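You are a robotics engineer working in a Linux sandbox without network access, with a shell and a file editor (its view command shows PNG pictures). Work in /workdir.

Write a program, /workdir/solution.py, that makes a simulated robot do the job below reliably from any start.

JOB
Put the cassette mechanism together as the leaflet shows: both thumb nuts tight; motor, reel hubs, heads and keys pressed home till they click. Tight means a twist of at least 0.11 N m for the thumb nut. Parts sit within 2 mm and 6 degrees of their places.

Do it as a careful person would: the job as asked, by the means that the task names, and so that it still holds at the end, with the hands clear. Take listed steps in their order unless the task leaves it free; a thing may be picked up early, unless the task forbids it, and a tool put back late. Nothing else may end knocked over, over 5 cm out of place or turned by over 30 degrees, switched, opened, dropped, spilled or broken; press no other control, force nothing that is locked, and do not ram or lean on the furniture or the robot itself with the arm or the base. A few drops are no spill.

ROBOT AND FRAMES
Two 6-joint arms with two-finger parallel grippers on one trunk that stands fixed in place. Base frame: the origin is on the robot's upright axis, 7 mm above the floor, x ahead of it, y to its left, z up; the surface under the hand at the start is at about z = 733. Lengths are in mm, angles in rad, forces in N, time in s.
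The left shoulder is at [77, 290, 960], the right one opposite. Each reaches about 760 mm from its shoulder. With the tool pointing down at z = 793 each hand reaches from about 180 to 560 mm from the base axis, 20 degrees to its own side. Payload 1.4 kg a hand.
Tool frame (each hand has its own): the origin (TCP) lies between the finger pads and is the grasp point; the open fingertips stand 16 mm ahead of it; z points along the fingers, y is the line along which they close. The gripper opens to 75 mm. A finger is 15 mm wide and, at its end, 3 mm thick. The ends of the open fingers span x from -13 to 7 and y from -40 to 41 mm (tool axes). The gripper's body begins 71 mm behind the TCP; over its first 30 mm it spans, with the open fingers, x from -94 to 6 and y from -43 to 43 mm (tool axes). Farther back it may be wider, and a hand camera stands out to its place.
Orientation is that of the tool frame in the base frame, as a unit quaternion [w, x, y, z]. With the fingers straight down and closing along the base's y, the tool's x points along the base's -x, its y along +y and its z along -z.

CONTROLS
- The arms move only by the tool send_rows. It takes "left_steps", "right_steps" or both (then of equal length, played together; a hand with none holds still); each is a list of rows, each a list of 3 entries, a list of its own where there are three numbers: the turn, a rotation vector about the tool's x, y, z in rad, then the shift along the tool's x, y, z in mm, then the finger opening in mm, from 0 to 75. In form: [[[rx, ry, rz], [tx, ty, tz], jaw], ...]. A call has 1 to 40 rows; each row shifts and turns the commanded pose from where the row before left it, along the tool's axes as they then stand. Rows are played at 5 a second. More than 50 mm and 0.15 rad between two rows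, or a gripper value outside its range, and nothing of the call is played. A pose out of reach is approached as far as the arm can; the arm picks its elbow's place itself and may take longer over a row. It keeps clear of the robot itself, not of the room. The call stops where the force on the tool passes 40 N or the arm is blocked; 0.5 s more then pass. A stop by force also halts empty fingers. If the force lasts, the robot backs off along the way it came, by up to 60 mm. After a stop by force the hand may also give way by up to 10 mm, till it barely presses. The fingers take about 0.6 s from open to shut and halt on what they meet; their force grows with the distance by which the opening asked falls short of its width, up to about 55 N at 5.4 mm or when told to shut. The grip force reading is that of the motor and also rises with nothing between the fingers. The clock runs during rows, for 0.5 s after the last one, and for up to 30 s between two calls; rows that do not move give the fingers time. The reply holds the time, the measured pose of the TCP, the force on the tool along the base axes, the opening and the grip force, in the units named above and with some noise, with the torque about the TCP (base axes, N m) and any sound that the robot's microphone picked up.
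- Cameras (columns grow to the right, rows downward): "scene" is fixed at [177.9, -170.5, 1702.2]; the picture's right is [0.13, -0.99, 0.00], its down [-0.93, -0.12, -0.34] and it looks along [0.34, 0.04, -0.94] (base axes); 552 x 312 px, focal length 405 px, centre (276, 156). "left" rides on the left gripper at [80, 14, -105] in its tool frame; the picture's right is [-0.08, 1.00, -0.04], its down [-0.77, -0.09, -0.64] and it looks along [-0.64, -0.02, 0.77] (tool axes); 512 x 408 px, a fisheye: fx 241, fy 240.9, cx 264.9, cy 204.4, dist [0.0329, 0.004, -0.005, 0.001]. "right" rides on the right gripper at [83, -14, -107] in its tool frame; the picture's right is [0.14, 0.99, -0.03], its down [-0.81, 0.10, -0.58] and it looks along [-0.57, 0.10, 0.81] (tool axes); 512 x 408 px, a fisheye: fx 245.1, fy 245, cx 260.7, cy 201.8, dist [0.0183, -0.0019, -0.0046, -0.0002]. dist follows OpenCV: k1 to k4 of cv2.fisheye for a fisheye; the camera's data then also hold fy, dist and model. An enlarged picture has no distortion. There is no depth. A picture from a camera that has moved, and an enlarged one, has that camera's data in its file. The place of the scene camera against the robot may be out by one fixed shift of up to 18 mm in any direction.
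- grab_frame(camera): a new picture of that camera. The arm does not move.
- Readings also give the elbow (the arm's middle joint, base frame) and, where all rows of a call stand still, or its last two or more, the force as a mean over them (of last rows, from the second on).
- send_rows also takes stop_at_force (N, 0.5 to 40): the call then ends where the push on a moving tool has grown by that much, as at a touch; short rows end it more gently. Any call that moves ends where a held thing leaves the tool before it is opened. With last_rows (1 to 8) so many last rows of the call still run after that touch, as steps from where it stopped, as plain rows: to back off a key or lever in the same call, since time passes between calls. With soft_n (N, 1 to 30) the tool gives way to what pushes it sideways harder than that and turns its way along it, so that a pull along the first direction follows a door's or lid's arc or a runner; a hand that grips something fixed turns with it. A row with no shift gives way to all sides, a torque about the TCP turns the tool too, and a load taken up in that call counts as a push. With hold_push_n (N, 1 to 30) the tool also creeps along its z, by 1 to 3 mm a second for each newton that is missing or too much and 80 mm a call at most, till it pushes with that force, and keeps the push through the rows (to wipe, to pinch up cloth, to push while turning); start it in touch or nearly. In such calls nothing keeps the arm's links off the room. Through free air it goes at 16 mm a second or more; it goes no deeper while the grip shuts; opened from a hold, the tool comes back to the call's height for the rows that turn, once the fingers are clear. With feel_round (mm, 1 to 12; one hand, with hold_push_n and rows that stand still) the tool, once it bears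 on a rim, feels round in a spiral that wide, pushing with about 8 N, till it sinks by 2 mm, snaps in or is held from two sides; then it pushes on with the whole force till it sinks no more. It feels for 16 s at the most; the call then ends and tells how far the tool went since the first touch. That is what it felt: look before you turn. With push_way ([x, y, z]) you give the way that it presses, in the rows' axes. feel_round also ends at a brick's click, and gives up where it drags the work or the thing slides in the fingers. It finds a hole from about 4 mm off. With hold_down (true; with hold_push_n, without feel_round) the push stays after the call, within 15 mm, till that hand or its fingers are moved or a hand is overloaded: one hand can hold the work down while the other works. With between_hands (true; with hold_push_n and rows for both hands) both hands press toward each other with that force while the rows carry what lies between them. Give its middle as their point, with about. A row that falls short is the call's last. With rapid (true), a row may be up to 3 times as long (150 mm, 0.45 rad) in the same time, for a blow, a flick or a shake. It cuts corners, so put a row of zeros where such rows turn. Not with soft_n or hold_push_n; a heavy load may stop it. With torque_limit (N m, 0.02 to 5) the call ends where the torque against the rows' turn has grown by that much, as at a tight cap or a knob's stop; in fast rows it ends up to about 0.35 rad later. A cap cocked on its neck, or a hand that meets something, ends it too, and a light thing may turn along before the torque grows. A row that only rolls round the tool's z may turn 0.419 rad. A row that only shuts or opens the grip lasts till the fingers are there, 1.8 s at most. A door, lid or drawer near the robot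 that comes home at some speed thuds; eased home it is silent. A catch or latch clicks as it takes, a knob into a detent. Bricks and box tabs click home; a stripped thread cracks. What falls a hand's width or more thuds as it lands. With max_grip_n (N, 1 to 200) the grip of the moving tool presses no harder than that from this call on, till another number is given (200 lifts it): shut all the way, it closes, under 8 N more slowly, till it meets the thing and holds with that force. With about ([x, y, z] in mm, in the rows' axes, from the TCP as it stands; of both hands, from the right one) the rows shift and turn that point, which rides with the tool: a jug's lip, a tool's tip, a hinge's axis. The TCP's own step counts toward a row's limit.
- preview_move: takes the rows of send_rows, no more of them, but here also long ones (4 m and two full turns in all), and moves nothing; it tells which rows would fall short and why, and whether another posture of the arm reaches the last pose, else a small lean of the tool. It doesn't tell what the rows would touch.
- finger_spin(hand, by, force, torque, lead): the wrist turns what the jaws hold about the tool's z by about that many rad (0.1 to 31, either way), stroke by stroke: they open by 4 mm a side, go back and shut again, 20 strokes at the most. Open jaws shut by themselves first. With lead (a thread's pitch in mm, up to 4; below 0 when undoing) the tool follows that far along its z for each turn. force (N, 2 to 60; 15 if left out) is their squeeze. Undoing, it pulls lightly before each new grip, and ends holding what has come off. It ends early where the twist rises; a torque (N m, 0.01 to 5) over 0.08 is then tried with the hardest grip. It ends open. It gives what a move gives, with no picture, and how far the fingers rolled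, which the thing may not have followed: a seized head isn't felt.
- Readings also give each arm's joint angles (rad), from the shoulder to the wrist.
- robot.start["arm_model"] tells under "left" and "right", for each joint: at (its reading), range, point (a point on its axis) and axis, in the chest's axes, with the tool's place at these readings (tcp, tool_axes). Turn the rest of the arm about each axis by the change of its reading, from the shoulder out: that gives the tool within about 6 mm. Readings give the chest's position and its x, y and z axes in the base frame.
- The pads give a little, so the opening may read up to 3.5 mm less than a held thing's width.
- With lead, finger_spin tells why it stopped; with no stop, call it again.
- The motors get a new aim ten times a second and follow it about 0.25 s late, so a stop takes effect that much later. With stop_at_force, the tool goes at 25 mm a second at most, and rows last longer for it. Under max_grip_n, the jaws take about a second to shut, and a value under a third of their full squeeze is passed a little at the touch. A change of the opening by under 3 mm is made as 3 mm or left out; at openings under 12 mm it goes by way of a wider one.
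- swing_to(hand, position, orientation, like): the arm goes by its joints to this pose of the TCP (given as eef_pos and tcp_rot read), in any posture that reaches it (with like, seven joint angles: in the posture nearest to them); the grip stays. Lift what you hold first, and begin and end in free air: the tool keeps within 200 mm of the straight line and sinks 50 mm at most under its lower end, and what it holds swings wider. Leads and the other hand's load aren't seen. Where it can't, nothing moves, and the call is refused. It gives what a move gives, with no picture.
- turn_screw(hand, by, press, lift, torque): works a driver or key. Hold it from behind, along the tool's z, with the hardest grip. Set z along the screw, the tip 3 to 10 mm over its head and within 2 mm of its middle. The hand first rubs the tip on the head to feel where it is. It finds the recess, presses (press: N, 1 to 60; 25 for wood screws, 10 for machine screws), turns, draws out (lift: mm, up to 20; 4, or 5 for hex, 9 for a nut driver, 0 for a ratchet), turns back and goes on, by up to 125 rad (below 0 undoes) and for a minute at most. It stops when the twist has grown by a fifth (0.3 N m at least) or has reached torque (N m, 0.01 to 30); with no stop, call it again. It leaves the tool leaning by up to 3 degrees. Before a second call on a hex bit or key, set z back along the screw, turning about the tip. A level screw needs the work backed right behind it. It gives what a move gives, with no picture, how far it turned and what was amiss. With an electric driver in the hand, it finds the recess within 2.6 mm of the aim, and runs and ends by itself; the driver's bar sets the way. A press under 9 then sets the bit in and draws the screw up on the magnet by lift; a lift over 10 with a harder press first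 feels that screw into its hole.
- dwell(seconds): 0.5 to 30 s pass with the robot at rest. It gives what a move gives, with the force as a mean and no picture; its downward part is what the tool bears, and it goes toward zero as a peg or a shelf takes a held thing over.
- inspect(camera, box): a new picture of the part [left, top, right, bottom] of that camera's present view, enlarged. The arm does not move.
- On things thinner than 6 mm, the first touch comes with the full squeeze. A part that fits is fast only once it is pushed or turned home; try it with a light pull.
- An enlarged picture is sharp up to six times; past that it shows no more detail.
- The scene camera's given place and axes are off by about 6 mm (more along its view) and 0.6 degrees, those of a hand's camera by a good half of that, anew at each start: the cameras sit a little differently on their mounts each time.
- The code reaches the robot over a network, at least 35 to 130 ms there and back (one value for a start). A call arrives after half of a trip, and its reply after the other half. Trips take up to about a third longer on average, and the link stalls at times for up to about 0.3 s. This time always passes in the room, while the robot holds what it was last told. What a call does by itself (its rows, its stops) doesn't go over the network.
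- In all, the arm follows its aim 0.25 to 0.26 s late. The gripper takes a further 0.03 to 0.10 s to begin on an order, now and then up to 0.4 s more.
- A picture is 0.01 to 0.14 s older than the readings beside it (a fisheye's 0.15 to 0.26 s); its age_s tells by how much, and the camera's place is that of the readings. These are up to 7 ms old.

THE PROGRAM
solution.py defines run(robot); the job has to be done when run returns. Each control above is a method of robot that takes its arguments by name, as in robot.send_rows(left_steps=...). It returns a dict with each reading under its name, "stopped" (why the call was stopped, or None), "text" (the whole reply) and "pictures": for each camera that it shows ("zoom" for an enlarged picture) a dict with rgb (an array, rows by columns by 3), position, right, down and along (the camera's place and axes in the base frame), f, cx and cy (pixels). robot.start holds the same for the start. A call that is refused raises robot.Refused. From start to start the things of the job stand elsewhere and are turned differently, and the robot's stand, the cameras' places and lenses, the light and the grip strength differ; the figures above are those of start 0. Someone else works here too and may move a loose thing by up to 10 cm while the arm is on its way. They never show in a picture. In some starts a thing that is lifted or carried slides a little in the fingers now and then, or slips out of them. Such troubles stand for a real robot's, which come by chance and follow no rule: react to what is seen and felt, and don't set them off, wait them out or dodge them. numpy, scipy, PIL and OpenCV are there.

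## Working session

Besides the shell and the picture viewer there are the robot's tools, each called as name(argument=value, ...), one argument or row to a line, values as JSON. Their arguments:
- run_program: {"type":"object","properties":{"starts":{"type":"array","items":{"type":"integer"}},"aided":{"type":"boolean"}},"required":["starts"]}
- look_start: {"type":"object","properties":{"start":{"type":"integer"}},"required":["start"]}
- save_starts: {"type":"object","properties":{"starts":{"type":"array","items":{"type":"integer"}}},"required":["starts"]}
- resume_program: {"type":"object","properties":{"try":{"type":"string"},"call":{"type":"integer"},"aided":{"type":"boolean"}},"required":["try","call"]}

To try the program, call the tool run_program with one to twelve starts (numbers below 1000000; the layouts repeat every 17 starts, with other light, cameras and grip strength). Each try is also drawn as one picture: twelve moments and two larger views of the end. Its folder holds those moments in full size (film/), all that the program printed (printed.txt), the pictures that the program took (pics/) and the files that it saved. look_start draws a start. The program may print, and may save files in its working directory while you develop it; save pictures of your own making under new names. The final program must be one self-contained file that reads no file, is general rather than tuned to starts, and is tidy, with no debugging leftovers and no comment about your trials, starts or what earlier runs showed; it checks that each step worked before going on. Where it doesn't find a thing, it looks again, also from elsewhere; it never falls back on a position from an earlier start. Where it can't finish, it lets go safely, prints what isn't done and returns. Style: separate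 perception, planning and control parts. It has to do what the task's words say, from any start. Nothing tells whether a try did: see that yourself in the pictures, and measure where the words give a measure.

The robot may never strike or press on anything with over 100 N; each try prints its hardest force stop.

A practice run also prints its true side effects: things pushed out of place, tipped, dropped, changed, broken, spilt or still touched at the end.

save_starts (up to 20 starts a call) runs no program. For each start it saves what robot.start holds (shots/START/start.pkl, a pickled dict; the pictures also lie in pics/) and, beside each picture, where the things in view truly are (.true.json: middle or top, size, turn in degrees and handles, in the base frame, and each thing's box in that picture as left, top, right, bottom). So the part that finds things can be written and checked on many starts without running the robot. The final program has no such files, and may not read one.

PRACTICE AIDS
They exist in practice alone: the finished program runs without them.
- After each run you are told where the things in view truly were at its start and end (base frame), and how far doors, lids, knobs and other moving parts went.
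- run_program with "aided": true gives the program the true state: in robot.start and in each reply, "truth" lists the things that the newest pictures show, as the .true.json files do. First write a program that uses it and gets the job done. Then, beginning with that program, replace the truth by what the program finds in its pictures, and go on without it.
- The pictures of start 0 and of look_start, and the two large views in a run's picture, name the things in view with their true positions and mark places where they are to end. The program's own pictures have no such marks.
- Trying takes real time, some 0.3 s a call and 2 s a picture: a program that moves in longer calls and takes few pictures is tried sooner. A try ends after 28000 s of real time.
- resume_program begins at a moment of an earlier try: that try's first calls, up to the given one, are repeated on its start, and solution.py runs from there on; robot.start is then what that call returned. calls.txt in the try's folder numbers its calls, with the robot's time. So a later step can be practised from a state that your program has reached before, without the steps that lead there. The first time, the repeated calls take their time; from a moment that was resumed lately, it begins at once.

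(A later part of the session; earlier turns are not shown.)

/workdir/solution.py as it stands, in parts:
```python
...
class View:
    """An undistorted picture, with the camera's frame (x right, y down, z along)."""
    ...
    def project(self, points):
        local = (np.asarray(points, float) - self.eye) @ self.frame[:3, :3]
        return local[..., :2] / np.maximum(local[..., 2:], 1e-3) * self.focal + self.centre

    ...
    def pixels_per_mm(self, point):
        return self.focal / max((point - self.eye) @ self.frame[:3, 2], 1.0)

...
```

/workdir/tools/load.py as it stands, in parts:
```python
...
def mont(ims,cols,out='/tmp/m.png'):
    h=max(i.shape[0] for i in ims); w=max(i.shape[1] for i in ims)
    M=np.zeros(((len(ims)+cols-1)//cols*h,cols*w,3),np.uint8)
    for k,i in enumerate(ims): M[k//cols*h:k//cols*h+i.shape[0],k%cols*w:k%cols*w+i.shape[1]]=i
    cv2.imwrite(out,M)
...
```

```bash
cd /workdir && cat exp/lib1.py exp/e4.py exp/prep.py tools/load.py tools/mk.sh
```

```text
import pickle, time
DOWN=np.diag([-1.,1,-1])
def tool(p,yaw,tilt=0.,side=0.,roll=0.): return pose(rot([0,0,yaw])@rot([0,-tilt,0])@rot([side,0,0])@DOWN@rot([0,0,roll]),p)
def azim(h,p): return np.arctan2(p[1]-300*SIDES[h],p[0]-60)
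def camframe(p):
    R=np.c_[p['right'],p['down'],p['along']]; u,_,vt=np.linalg.svd(R)
    return pose(u@vt,p['position'])
def fish(pic,P):
    d=np.asarray(P,float)-pic['position']; x,y,z=d@pic['right'],d@pic['down'],d@pic['along']
    if 'dist' not in pic: return np.stack([pic['cx']+pic['f']*x/z,pic['cy']+pic['f']*y/z],-1)
    r=np.hypot(x,y)+1e-9; th=np.arctan2(r,z); k=pic['dist']; td=th*(1+k[0]*th**2+k[1]*th**4+k[2]*th**6+k[3]*th**8)
    return np.stack([pic['cx']+pic['f']*td*x/r,pic['cy']+pic['fy']*td*y/r],-1)
class B:
    def __init__(s,robot):
        s.robot=robot; s.r=robot.start; s.jaw={'left':75,'right':75}; s.log=[]; s.moves=[]
        s.mount={h:inv(s.T(h))@camframe(robot.start['pictures'][h]) for h in SIDES}
        s.cmd={h:s.T(h) for h in SIDES}; s.last={h:np.zeros(6) for h in SIDES}
    def T(s,h):
        q=s.r[h+'_tcp_rot']; return pose(Rotation.from_quat(list(q[1:])+[q[0]]).as_matrix(),s.r[h+'_eef_pos'])
    def play(s,h,Ts,**k):
        rows=[]
        for T in Ts:
            st=step_between(s.cmd[h],T); rows.append([list(st[:3]),list(st[3:]),s.jaw[h]]); s.cmd[h]=T
        s.r=s.robot.send_rows(**{h+'_steps':rows},**k)
        if s.r['stopped'] or 'reach' in s.r['text']: print('stopped',s.r['stopped'],[l for l in s.r['text'].split('\n') if 'reach' in l]); s.cmd[h]=s.T(h)
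    def go(s,h,T,jaw=None,tail=1):
        if jaw is not None: s.jaw[h]=jaw
        a,b=backward(h,s.cmd[h]),backward(h,T); s.last[h]=b-a
        for n in range(1,40):
            Ts=forward(h,a+(b-a)*np.linspace(0,1,n+1)[:,None])
            st=np.array([step_between(x,y) for x,y in zip(Ts,Ts[1:])])
            if np.linalg.norm(st[:,:3],axis=1).max()<.14 and np.linalg.norm(st[:,3:],axis=1).max()<45: break
        s.play(h,list(Ts[1:])+[Ts[-1]]*tail)
    def cam(s,h):
        p=dict(s.robot.start['pictures'][h])
        if h!='scene':
            C=s.T(h)@s.mount[h]; p.update(position=C[:3,3],right=C[:3,0],down=C[:3,1],along=C[:3,2])
        return p
    def rec(s,h,r,tag):
        p=list(r['pictures'].values())[0]
        s.log.append(dict(tag=tag,hand=h,pic=p,truth=r.get('truth'),cmd=s.cmd.get(h),last=s.last.get(h),r={k:v for k,v in s.r.items() if k not in('pictures','text')}))
        return p
    def zoom(s,h,P,rad,tag=''):
        c=s.cam(h); u=fish(c,P); a=c['f']*np.arctan(rad/np.linalg.norm(P-c['position']))
        H,W=c['rgb'].shape[:2]
        box=[int(max(0,u[0]-a)),int(max(0,u[1]-a)),int(min(W,u[0]+a)),int(min(H,u[1]+a))]
        try: return s.rec(h,s.robot.inspect(camera=h,box=box),tag)
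        except s.robot.Refused as e: print('refused',box,e)
    def grab(s,h,tag=''): return s.rec(h,s.robot.grab_frame(camera=h),tag)
    def save(s): pickle.dump(s.log,open('log.pkl','wb'))
def find_board(pics):
    res=5.; g=np.arange(-750,750,res); X,Y=np.meshgrid(450+g,g); P=np.stack([X,Y,X*0+745],-1)
    tot=np.zeros(X.shape,np.float32); cnt=tot.copy()
    for p in pics:
        u=fish(p,P).astype(np.float32); im=cv2.remap(p['rgb'].astype(np.float32),u[...,0],u[...,1],cv2.INTER_LINEAR)
        ok=(im.sum(2)>90)&((P-p['position'])@p['along']>50)
        gr=np.log((im[...,1]+10)/(im[...,0]+10)); gr=np.clip(gr-np.median(gr[ok]),0,.25)
        tot+=gr*ok; cnt+=ok
    G=tot/np.maximum(cnt,1); best=(-9,)
    n=len(g)
    for a in range(-75,76,2):
        M=cv2.getRotationMatrix2D((n/2,n/2),a,1); R=cv2.warpAffine(G,M,(n,n))
        box=lambda w,h: cv2.boxFilter(R,-1,(int(w/res)|1,int(h/res)|1),normalize=False)
        S=2*box(290,695)-box(370,775)-2*box(135,185)
        _,v,_,loc=cv2.minMaxLoc(S)
        if v>best[0]:
            q=cv2.invertAffineTransform(M)@[loc[0],loc[1],1]; best=(v,450-750+q[0]*res,-750+q[1]*res,a)
    return best[1:]
def run(robot):
    b=B(robot); rng=np.random.default_rng(1)
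    home={h:tool([330,330*SIDES[h],1040.],-0.35*SIDES[h],0.45) for h in SIDES}
    for h in SIDES: b.go(h,home[h])
    x,y,a=find_board([b.grab(h,'wide') for h in SIDES]); b.grab('scene','wide')
    C=np.array([x,y,750]); b.log[0]['board']=(x,y,a); b.log[0]['mount']=b.mount
    tr={}
    for dx in (-120,120):
        for dy in (-330,-110,110,330):
            P=C+rot([0,0,a*DEG])@[dx,dy,0]; h='left' if P[1]>0 else 'right'
            b.zoom(h,P,150,'tile')
            for t in b.log[-1]['truth']: tr[(t['name'],tuple(np.round(np.array(t['centre'])/1)))]=t
    b.log[0]['all']=list(tr.values())
    def views(h,c,num,tag,rad,lo,hi,zmin):
        P=[]
        for k in range(6000):
            T=tool(c,azim(h,c),rng.uniform(-.2,.9),rng.uniform(-.7,.7),rng.uniform(-1.9,1.9))
            T[:3,3]=c-T[:3,:3]@np.array([rng.uniform(0,70),0,rng.uniform(lo,hi)])
            cam=(T@b.mount[h])[:3,3]; body=apply(T,[-94,0,-71])
            far=max((np.array([T[:3,3],cam,body])-C)@rot([0,0,a*DEG])[:,0])
            if joint_room(backward(h,T))<.06 or min(T[2,3],cam[2],body[2])<zmin or min(cam[0],body[0],T[0,3])<270 or far>190: continue
            P.append(T)
            if len(P)>=num: break
        j0=backward(h,b.cmd[h])[5]
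        for T in sorted(P,key=lambda T:backward(h,T)[5]*(-1 if j0>0 else 1)):
            b.go(h,T); b.zoom(h,c,rad,tag); b.log[-1]['at']=c
    for h in SIDES:
        views(h,C,8,'chassis',125,70,250,850)
        for t in sorted(tr.values(),key=lambda t:t['centre'][1]):
            c=np.array(t['centre'])
            if (c[1]>0)!=(h=='left') or t['size'][0]>150: continue
            views(h,c,6,t['name'],max(32,t['size'][0]*.5+20),50,110,835)
        b.go(h,home[h])
    b.save(); print([t for t in tr.values() if t['size'][0]>150])
exec(open('tools/load.py').read())
CH=Model(chassis_solids(),1.5)
def prep(path):
    L=pickle.load(open(path+'/log.pkl','rb')); mount=L[0]['mount']; x,y,a=L[0]['board']
    cal=Calibration(mount); cal.chassis=pose(rot([0,0,(a-90)*DEG]),[x,y,750])@shift(-CHASSIS_MIDDLE)
    for e in L:
        if e['hand']!='scene': e['post']=Posture(backward(e['hand'],camframe(e['pic'])@inv(mount[e['hand']])),np.tanh(e['last']/.02))
    vw=lambda e: View(e['pic'],cal.tool(e['hand'],e['post'])@cal.mount(e['hand']))
    sup=[]
    for e in L:
        if e['tag']!='chassis' or e['hand']=='scene': continue
        v=vw(e); m=CH.scaled(cal.scale)
        f=fit([v],m,cal.chassis,stiffness(.03,10),(15,10,7,5,3,2,2))
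        if f.support<.6:
            em=EdgeMap(v,apply(cal.chassis,CHASSIS_MIDDLE),2.5)
            hyp=[cal.chassis@turn(d*DEG*EZ,CHASSIS_MIDDLE)@shift(0,0,z) for d in range(-12,13,3) for z in (-24,-12,0,12,24)]
            f=max([f]+[fit([v],m,T,stiffness(.05,15),(12,10,7,5,3,2,2)) for _,T in em.best(m,hyp,22,4)],key=lambda f:f.support)
        sup.append(int(f.support*100))
        if f.support>.5: cal.add(e['hand'],e['post'],inv(v.frame)@f.frame); cal.solve()
    print(path,sorted(sup)[:5],cal.chassis[:3,3],round(cal.scale,4))
    for e in L: e['frame']=vw(e).frame if e['hand']!='scene' else camframe(e['pic'])
    L[0]['cal']=dict(chassis=cal.chassis,scale=cal.scale,mount={h:cal.mount(h) for h in SIDES},errors=cal.errors)
    os.makedirs('data',exist_ok=True); 
    for e in L: e['post']=tuple(e.get('post',()))
    pickle.dump(L,open('data/'+path.split('/')[1]+'.pkl','wb'))
for p in sys.argv[1:]:
    t=time.time(); prep(p); print(round(time.time()-t,1))
import glob, os, sys, pickle, time
os.environ.setdefault('OPENBLAS_NUM_THREADS','1')
for _f in sorted(glob.glob('/workdir/src/s*.py')):
    exec(compile(open(_f).read(),_f,'exec'))
np.set_printoptions(precision=2,suppress=True,linewidth=170)
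def camframe(p):
    R=np.c_[p['right'],p['down'],p['along']]; u,_,vt=np.linalg.svd(R)
    return pose(u@vt,p['position'])
def draw(view,items,sc=1.0,crop=None,text=''):
    im=cv2.resize(view.rgb[...,::-1].copy(),None,fx=sc,fy=sc,interpolation=cv2.INTER_CUBIC)
    for k,(m,T) in enumerate(items):
        c,px,n,l=outline(view,m,T)
        for p in (px+.5)*sc-.5:
            x,y=int(round(p[0])),int(round(p[1]))
            if 0<=x<im.shape[1] and 0<=y<im.shape[0]: im[y,x]=[(255,0,255),(255,255,0),(0,0,255)][k%3]
    if crop is not None:
        c,h=crop; im=cv2.getRectSubPix(im,(h,h),tuple(map(float,np.round(np.array(c)*sc)+.5*(h%2==0))))
    cv2.putText(im,text,(3,12),0,0.42,(0,255,255),1)
    return im
def mont(ims,cols,out='/tmp/m.png'):
    h=max(i.shape[0] for i in ims); w=max(i.shape[1] for i in ims)
    M=np.zeros(((len(ims)+cols-1)//cols*h,cols*w,3),np.uint8)
    for k,i in enumerate(ims): M[k//cols*h:k//cols*h+i.shape[0],k%cols*w:k%cols*w+i.shape[1]]=i
    cv2.imwrite(out,M)
def bundle(build,par,views,frames,fixed=(),spacing=1.0,reaches=(6,4,3,2,2),sig=1.0,scale=1.0,prior=None):
    """refine shape parameters with a free pose per view"""
    names=[k for k in par if k not in fixed]; par=dict(par); frames=list(frames)
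    sc=np.broadcast_to(scale,len(views))
    corners=lambda p: np.vstack([np.vstack([s.low,s.high]) for s in build(**p)])
    for reach in reaches:
        m0=Model(build(**par),spacing); V0=corners(par)
        dV=np.stack([(corners({**par,k:par[k]+1e-3})-V0)/1e-3 for k in names],-1)
        n=len(names); blocks=[]
        for v,T,s in zip(views,frames,sc):
            m=m0.scaled(s)
            ch=outline(v,m,T)[0]
            rows,off,bel,size=edge_equations(v,m,T,reach,None)
            dP=(dV[m.edges[ch,0]]*(1-m.share[ch,None,None])+dV[m.edges[ch,1]]*m.share[ch,None,None])*s
            blocks.append((np.einsum('ij,ijk->ik',rows[:,3:6],dP),rows[:,:6],off,bel*size))
        x=np.zeros(n+6*len(views))
        for width in np.array([.8,.5,.3,.25])*reach:
            H=np.zeros((len(x),len(x))); g=np.zeros(len(x)); H[:n,:n]=np.eye(n)/sig**2
            for i,(A,B,off,w) in enumerate(blocks):
                idx=np.r_[:n,n+6*i:n+6*i+6]; J=np.c_[A,B]
                ww=w/(1+((off-J@x[idx])/width)**2)**2/(0.3*reach)**2
                H[np.ix_(idx,idx)]+=(J.T*ww)@J; g[idx]+=(J.T*ww)@off
                H[np.ix_(idx[n:],idx[n:])]+=stiffness(.1,10) if prior is None else prior
            x=np.linalg.solve(H,g)
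        for k,d in zip(names,x): par[k]+=d
        frames=[nudge(T,x[n+6*i:n+6*i+6]) for i,T in enumerate(frames)]
    sd=np.sqrt(np.diag(np.linalg.inv(H)))[:n]
    print(', '.join(f'{k}={par[k]:.2f}'+('' if s<.06 else f'(±{s:.2f})') for k,s in zip(names,sd)))
    return par,frames
#!/bin/bash
cd /workdir; cat src/s*.py "$@" > solution.py; python3 -m py_compile solution.py; date
```

View /workdir/start0/pics/000_scene.png

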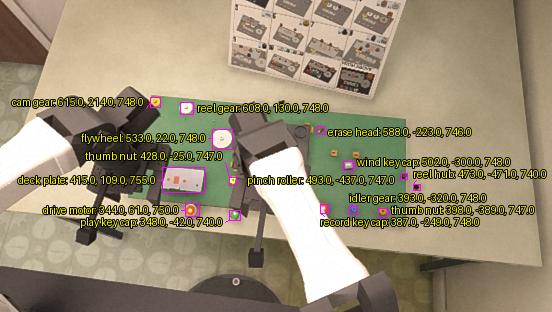

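```bash
cd /workdir && cat tools/lm.py tools/mont.py && python3 -c "
import pickle
L=pickle.load(open('data/009_start12.pkl','rb'))
print([ (e['tag'],e['hand'][0]) for e in L])
for t in L[0]['all']: print(t)
print(L[0]['cal'])
"
```

```text
import sys, cv2, numpy as np, pickle, re
# usage: lm.py log.pkl regex cols scale [from to]
L=pickle.load(open(sys.argv[1],'rb')); cols=int(sys.argv[3]); sc=float(sys.argv[4])
ims=[]
for i,e in enumerate(L):
    if re.search(sys.argv[2],e['hand']+':'+e['tag']):
        im=cv2.resize(e['pic']['rgb'][...,::-1],None,fx=sc,fy=sc,interpolation=cv2.INTER_CUBIC if sc>1 else cv2.INTER_AREA)
        cv2.putText(im,f"{i} {e['hand'][0]} {e['tag']}",(3,12),0,0.45,(0,255,255),1); ims.append(im)
if len(sys.argv)>5: ims=ims[int(sys.argv[5]):int(sys.argv[6])]
h=max(i.shape[0] for i in ims); w=max(i.shape[1] for i in ims)
rows=(len(ims)+cols-1)//cols
M=np.zeros((rows*h,cols*w,3),np.uint8)
for k,i in enumerate(ims): M[k//cols*h:k//cols*h+i.shape[0],k%cols*w:k%cols*w+i.shape[1]]=i
cv2.imwrite('/tmp/m.png',M)
import sys, cv2, numpy as np
# usage: mont.py out cols scale files...
out,cols,sc=sys.argv[1],int(sys.argv[2]),float(sys.argv[3])
ims=[]
for f in sys.argv[4:]:
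    im=cv2.imread(f); im=cv2.resize(im,None,fx=sc,fy=sc,interpolation=cv2.INTER_CUBIC if sc>1 else cv2.INTER_AREA)
    cv2.putText(im,f.split('/')[-1][:-4],(3,12),0,0.45,(0,255,255),1); ims.append(im)
h=max(i.shape[0] for i in ims); w=max(i.shape[1] for i in ims)
rows=(len(ims)+cols-1)//cols
M=np.zeros((rows*h,cols*w,3),np.uint8)
for k,i in enumerate(ims): M[k//cols*h:k//cols*h+i.shape[0],k%cols*w:k%cols*w+i.shape[1]]=i
cv2.imwrite(out,M)
[('wide', 'l'), ('wide', 'r'), ('wide', 's'), ('tile', 'r'), ('tile', 'r'), ('tile', 'r'), ('tile', 'l'), ('tile', 'r'), ('tile', 'r'), ('tile', 'r'), ('tile', 'l'), ('chassis', 'l'), ('chassis', 'l'), ('chassis', 'l'), ('chassis', 'l'), ('chassis', 'l'), ('chassis', 'l'), ('chassis', 'l'), ('chassis', 'l'), ('deck plate', 'l'), ('deck plate', 'l'), ('deck plate', 'l'), ('deck plate', 'l'), ('deck plate', 'l'), ('deck plate', 'l'), ('reel gear', 'l'), ('reel gear', 'l'), ('reel gear', 'l'), ('reel gear', 'l'), ('reel gear', 'l'), ('reel gear', 'l'), ('cam gear', 'l'), ('cam gear', 'l'), ('cam gear', 'l'), ('cam gear', 'l'), ('cam gear', 'l'), ('cam gear', 'l'), ('reel gear', 'l'), ('reel gear', 'l'), ('reel gear', 'l'), ('reel gear', 'l'), ('reel gear', 'l'), ('reel gear', 'l'), ('chassis', 'r'), ('chassis', 'r'), ('chassis', 'r'), ('chassis', 'r'), ('chassis', 'r'), ('chassis', 'r'), ('chassis', 'r'), ('chassis', 'r'), ('thumb nut', 'r'), ('thumb nut', 'r'), ('thumb nut', 'r'), ('thumb nut', 'r'), ('thumb nut', 'r'), ('thumb nut', 'r'), ('play head', 'r'), ('play head', 'r'), ('play head', 'r'), ('play head', 'r'), ('play head', 'r'), ('play head', 'r'), ('erase head', 'r'), ('erase head', 'r'), ('erase head', 'r'), ('erase head', 'r'), ('erase head', 'r'), ('erase head', 'r'), ('reel hub', 'r'), ('reel hub', 'r'), ('reel hub', 'r'), ('reel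 hub', 'r'), ('reel hub', 'r'), ('reel hub', 'r'), ('wind key cap', 'r'), ('wind key cap', 'r'), ('wind key cap', 'r'), ('wind key cap', 'r'), ('wind key cap', 'r'), ('wind key cap', 'r'), ('reel hub', 'r'), ('reel hub', 'r'), ('reel hub', 'r'), ('reel hub', 'r'), ('reel hub', 'r'), ('reel hub', 'r'), ('pinch roller', 'r'), ('pinch roller', 'r'), ('pinch roller', 'r'), ('pinch roller', 'r'), ('pinch roller', 'r'), ('pinch roller', 'r'), ('drive motor', 'r'), ('drive motor', 'r'), ('drive motor', 'r'), ('drive motor', 'r'), ('drive motor', 'r'), ('drive motor', 'r'), ('record key cap', 'r'), ('record key cap', 'r'), ('record key cap', 'r'), ('record key cap', 'r'), ('record key cap', 'r'), ('record key cap', 'r'), ('idler gear', 'r'), ('idler gear', 'r'), ('idler gear', 'r'), ('idler gear', 'r'), ('idler gear', 'r'), ('idler gear', 'r'), ('flywheel', 'r'), ('flywheel', 'r'), ('flywheel', 'r'), ('flywheel', 'r'), ('flywheel', 'r'), ('flywheel', 'r'), ('thumb nut', 'r'), ('thumb nut', 'r'), ('thumb nut', 'r'), ('thumb nut', 'r'), ('thumb nut', 'r'), ('thumb nut', 'r')]
{'name': 'flywheel', 'centre': [263.0, -13.0, 758.0], 'size': [50.0, 50.0, 12.0], 'yaw': 39.0, 'tilt': 0, 'foot_top_z': [751.0, 764.0]}
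{'name': 'idler gear', 'centre': [280.0, -84.0, 758.0], 'size': [18.0, 18.0, 12.0], 'yaw': -42.0, 'tilt': 0, 'foot_top_z': [751.0, 764.0]}
{'name': 'cam gear', 'centre': [524.0, 163.0, 758.0], 'size': [27.0, 27.0, 12.0], 'yaw': -130.0, 'tilt': 0, 'foot_top_z': [751.0, 764.0]}
{'name': 'reel gear', 'centre': [522.0, 102.0, 758.0], 'size': [33.0, 33.0, 12.0], 'yaw': -143.0, 'tilt': 0, 'foot_top_z': [751.0, 764.0]}
{'name': 'reel gear', 'centre': [438.0, 227.0, 749.0], 'size': [33.0, 33.0, 12.0], 'yaw': -44.0, 'tilt': 0, 'foot_top_z': [743.0, 755.0]}
{'name': 'deck plate', 'centre': [324.0, 87.0, 765.0], 'size': [120.0, 54.0, 9.0], 'yaw': 85.0, 'tilt': 0, 'foot_top_z': [761.0, 770.0]}
{'name': 'pinch roller', 'centre': [533.0, -239.0, 748.0], 'size': [13.0, 12.0, 10.0], 'yaw': -125.0, 'tilt': 0, 'foot_top_z': [743.0, 753.0]}
{'name': 'drive motor', 'centre': [261.0, -208.0, 765.0], 'size': [28.0, 28.0, 27.0], 'yaw': 81.0, 'tilt': 0, 'foot_top_z': [751.0, 778.0]}
{'name': 'thumb nut', 'centre': [489.0, -3.0, 757.0], 'size': [18.0, 18.0, 11.0], 'yaw': 175.0, 'tilt': 0, 'foot_top_z': [751.0, 763.0]}
{'name': 'reel hub', 'centre': [460.0, -320.0, 758.0], 'size': [16.0, 16.0, 14.0], 'yaw': -19.0, 'tilt': 0, 'foot_top_z': [751.0, 765.0]}
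{'name': 'thumb nut', 'centre': [473.0, -508.0, 749.0], 'size': [18.0, 18.0, 11.0], 'yaw': 65.0, 'tilt': 0, 'foot_top_z': [743.0, 754.0]}
{'name': 'reel hub', 'centre': [513.0, -401.0, 750.0], 'size': [16.0, 16.0, 14.0], 'yaw': -56.0, 'tilt': 0, 'foot_top_z': [743.0, 757.0]}
{'name': 'play head', 'centre': [253.0, -493.0, 749.0], 'size': [14.0, 11.0, 17.0], 'yaw': -167.0, 'tilt': 90, 'foot_top_z': [743.0, 754.0]}
{'name': 'erase head', 'centre': [290.0, -489.0, 748.0], 'size': [9.0, 11.0, 17.0], 'yaw': -168.0, 'tilt': 90, 'foot_top_z': [743.0, 752.0]}
{'name': 'record key cap', 'centre': [308.0, -161.0, 758.0], 'size': [20.0, 18.0, 13.0], 'yaw': 66.0, 'tilt': 0, 'foot_top_z': [751.0, 764.0]}
{'name': 'wind key cap', 'centre': [499.0, -322.0, 758.0], 'size': [20.0, 18.0, 13.0], 'yaw': 161.0, 'tilt': 0, 'foot_top_z': [751.0, 764.0]}
{'chassis': array([[-1.22255728e-01,  9.92498633e-01,  0.00000000e+00,
         4.29891859e+02],
       [-9.92498633e-01, -1.22255728e-01,  0.00000000e+00,
        -1.32102905e+02],
       [ 0.00000000e+00,  0.00000000e+00,  1.00000000e+00,
         7.56955483e+02],
       [ 0.00000000e+00,  0.00000000e+00,  0.00000000e+00,
         1.00000000e+00]]), 'scale': np.float64(0.9286271651524385), 'mount': {'left': array([[-7.05490942e-02, -7.27329007e-01, -6.82653162e-01,
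         8.53656722e+01],
       [ 9.94955950e-01, -1.00234213e-01,  3.96981890e-03,
         1.30584573e+01],
       [-7.13125668e-02, -6.78929759e-01,  7.30731757e-01,
        -1.13058661e+02],
       [ 0.00000000e+00,  0.00000000e+00,  0.00000000e+00,
         1.00000000e+00]]), 'right': array([[ 1.27692412e-01, -8.06922521e-01, -5.76689425e-01,
         8.37208447e+01],
       [ 9.91748414e-01,  1.10558849e-01,  6.48985753e-02,
        -4.32066897e+00],
       [ 1.13899970e-02, -5.80217878e-01,  8.14381656e-01,
        -1.00776274e+02],
       [ 0.00000000e+00,  0.00000000e+00,  0.00000000e+00,
         1.00000000e+00]])}, 'errors': {'left': array([[-1.44181732e-02, -2.53396592e-03, -5.99808964e-04,
        -3.55273189e-03,  2.46469142e-02,  7.71365106e-02],
       [ 6.54840135e-21,  8.24577473e-04,  3.21197483e-04,
         7.20168167e-03,  1.61357621e-02,  2.09781643e-06],
       [-1.24522078e-03, -4.63762167e-04, -9.09134718e-05,
        -1.33804852e-04, -6.30890744e-04, -8.75189410e-04],
       [-1.98132715e-03,  3.73211039e-03,  3.54472365e-03,
         1.56556004e+00,  1.47524968e+00, -3.80509877e+00]]), 'right': array([[-2.68484491e-02,  3.93381055e-03, -1.96124882e-03,
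         5.47301237e-02,  1.24153323e-02,  2.51697660e-02],
       [-1.01645880e-20, -1.27686163e-04,  1.06502821e-03,
         1.08004491e-02,  1.68332492e-02,  4.11209601e-06],
       [-1.60851854e-03, -6.59845494e-04,  6.85891121e-06,
        -5.60366140e-04, -4.60558184e-04, -8.78248776e-04],
       [ 2.08411553e-03,  9.61593318e-04,  8.24645242e-04,
         1.97221299e-01, -6.40457482e+00,  6.33161167e+00]])}}
```

```bash
cd /workdir && cat > tools/crops.py <<'E'
# usage: crops.py data.pkl[,data2.pkl] regex cols radius_mm px [max]
exec(open('/workdir/tools/load.py').read())
import re
ims=[]
for f in sys.argv[1].split(','):
    L=pickle.load(open(f,'rb')); px=int(sys.argv[5])
    for i,e in enumerate(L):
        if 'at' in e and re.search(sys.argv[2],e['tag']):
            v=View(e['pic'],e['frame']); c=v.project(e['at']); r=float(sys.argv[4])*v.pixels_per_mm(e['at'])
            k=px/2/r; M=np.array([[k,0,px/2-k*c[0]],[0,k,px/2-k*c[1]]])
            im=cv2.warpAffine(v.rgb[...,::-1],M,(px,px),flags=cv2.INTER_CUBIC)
            cv2.putText(im,f"{i} {e['tag']}",(3,12),0,0.4,(0,255,255),1); ims.append(im)
mont(ims[:int(sys.argv[6])] if len(sys.argv)>6 else ims,int(sys.argv[3]))
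E
python3 tools/crops.py data/009_start12.pkl 'gear|fly|motor|nut' 6 24 240 48
```

```text
(no output)
```

View /tmp/m.png

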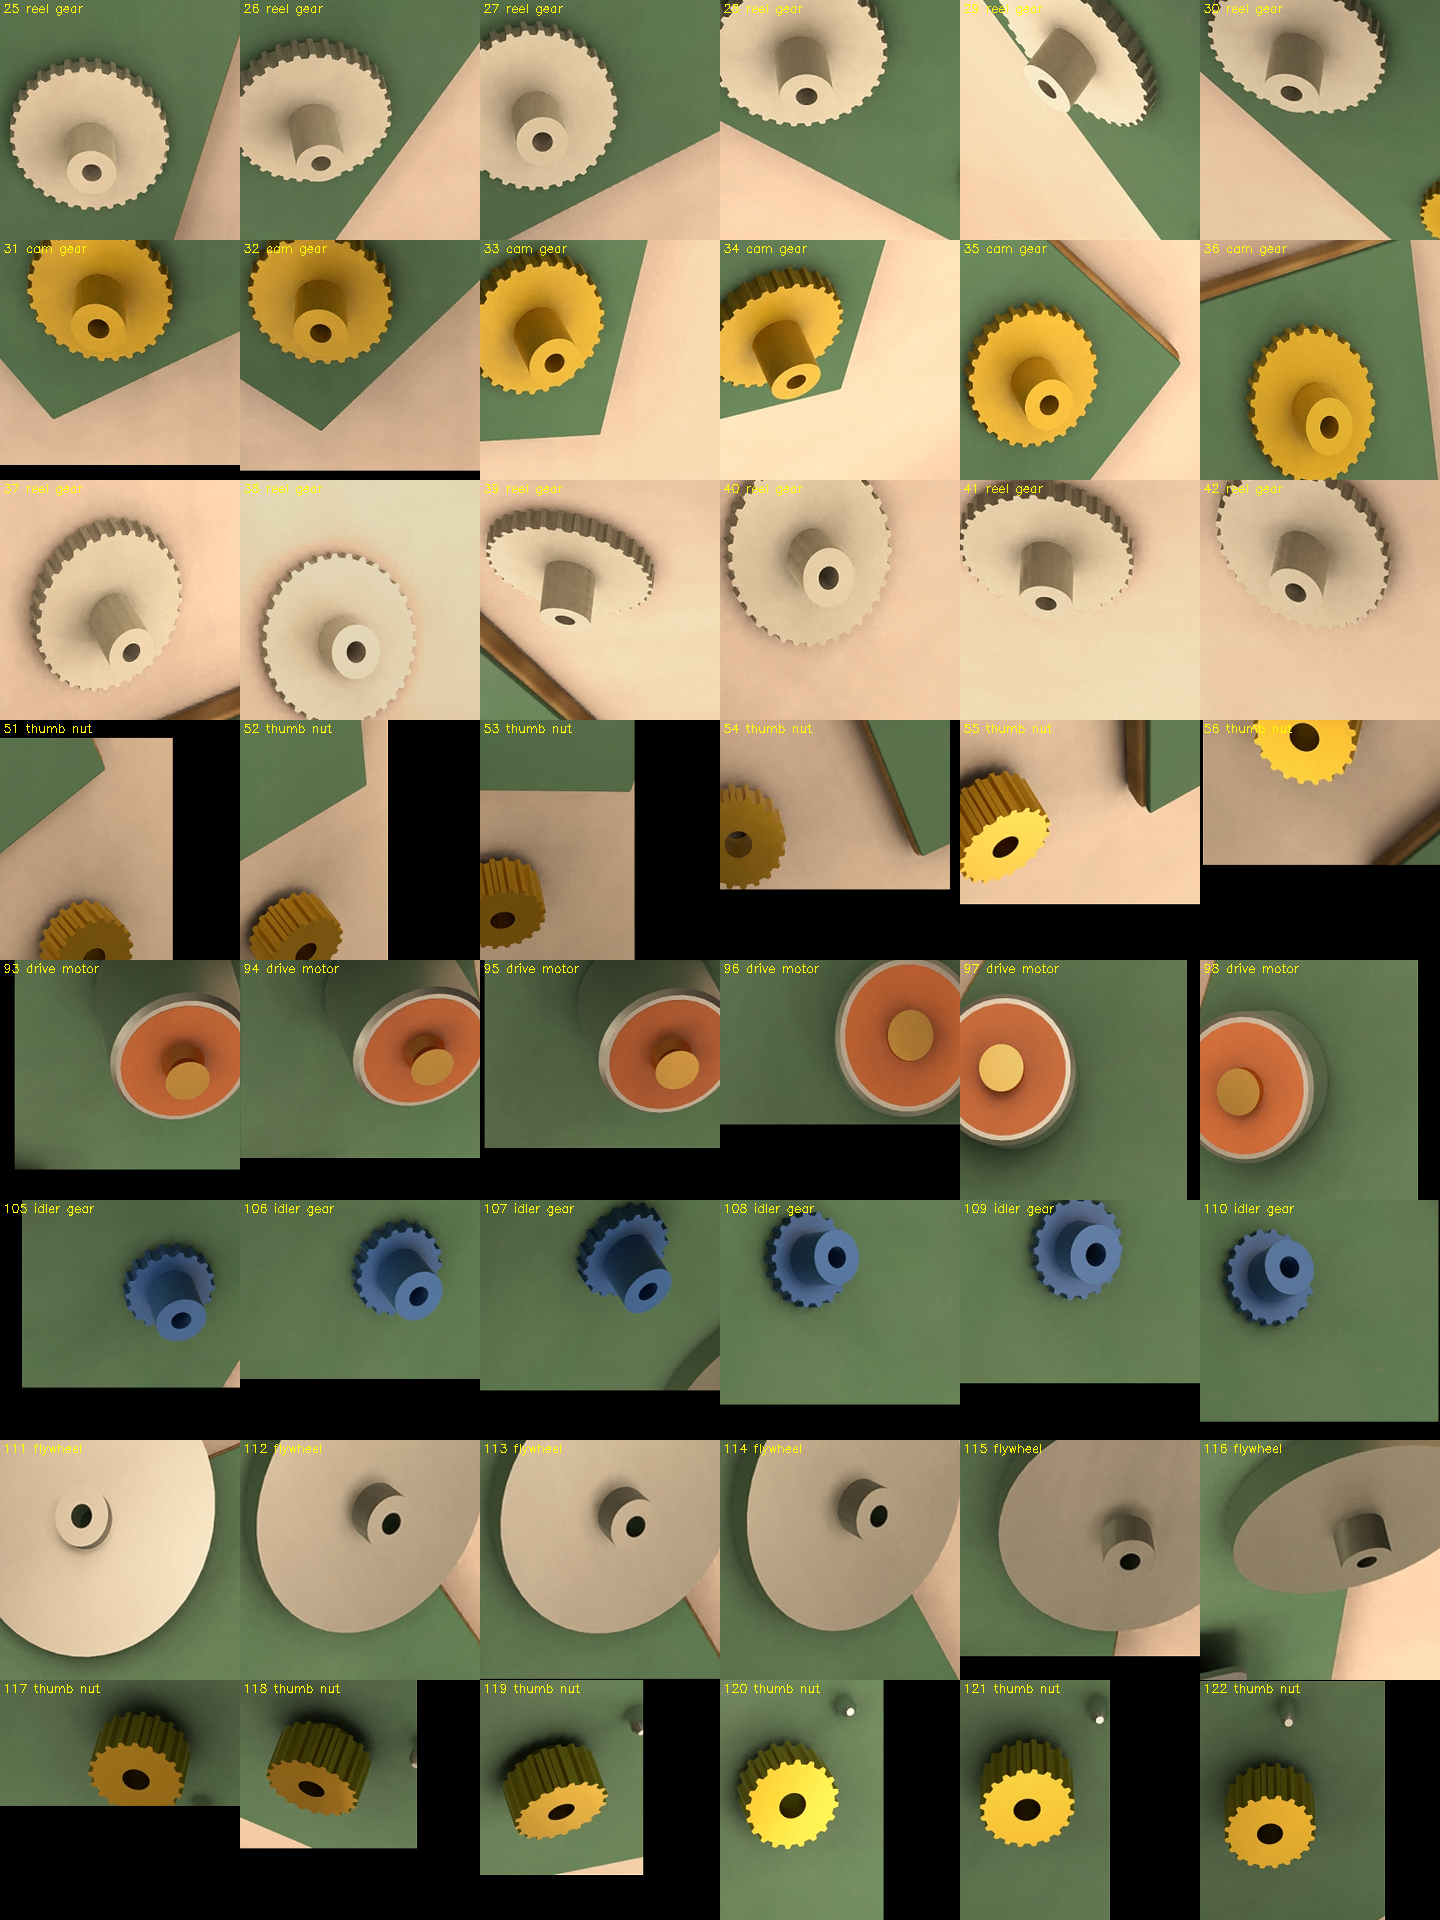

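```bash
cd /workdir && python3 tools/lm.py data/009_start12.pkl 'head|hub|roller|key' 6 0.62 0 36
```

```text
(no output)
```

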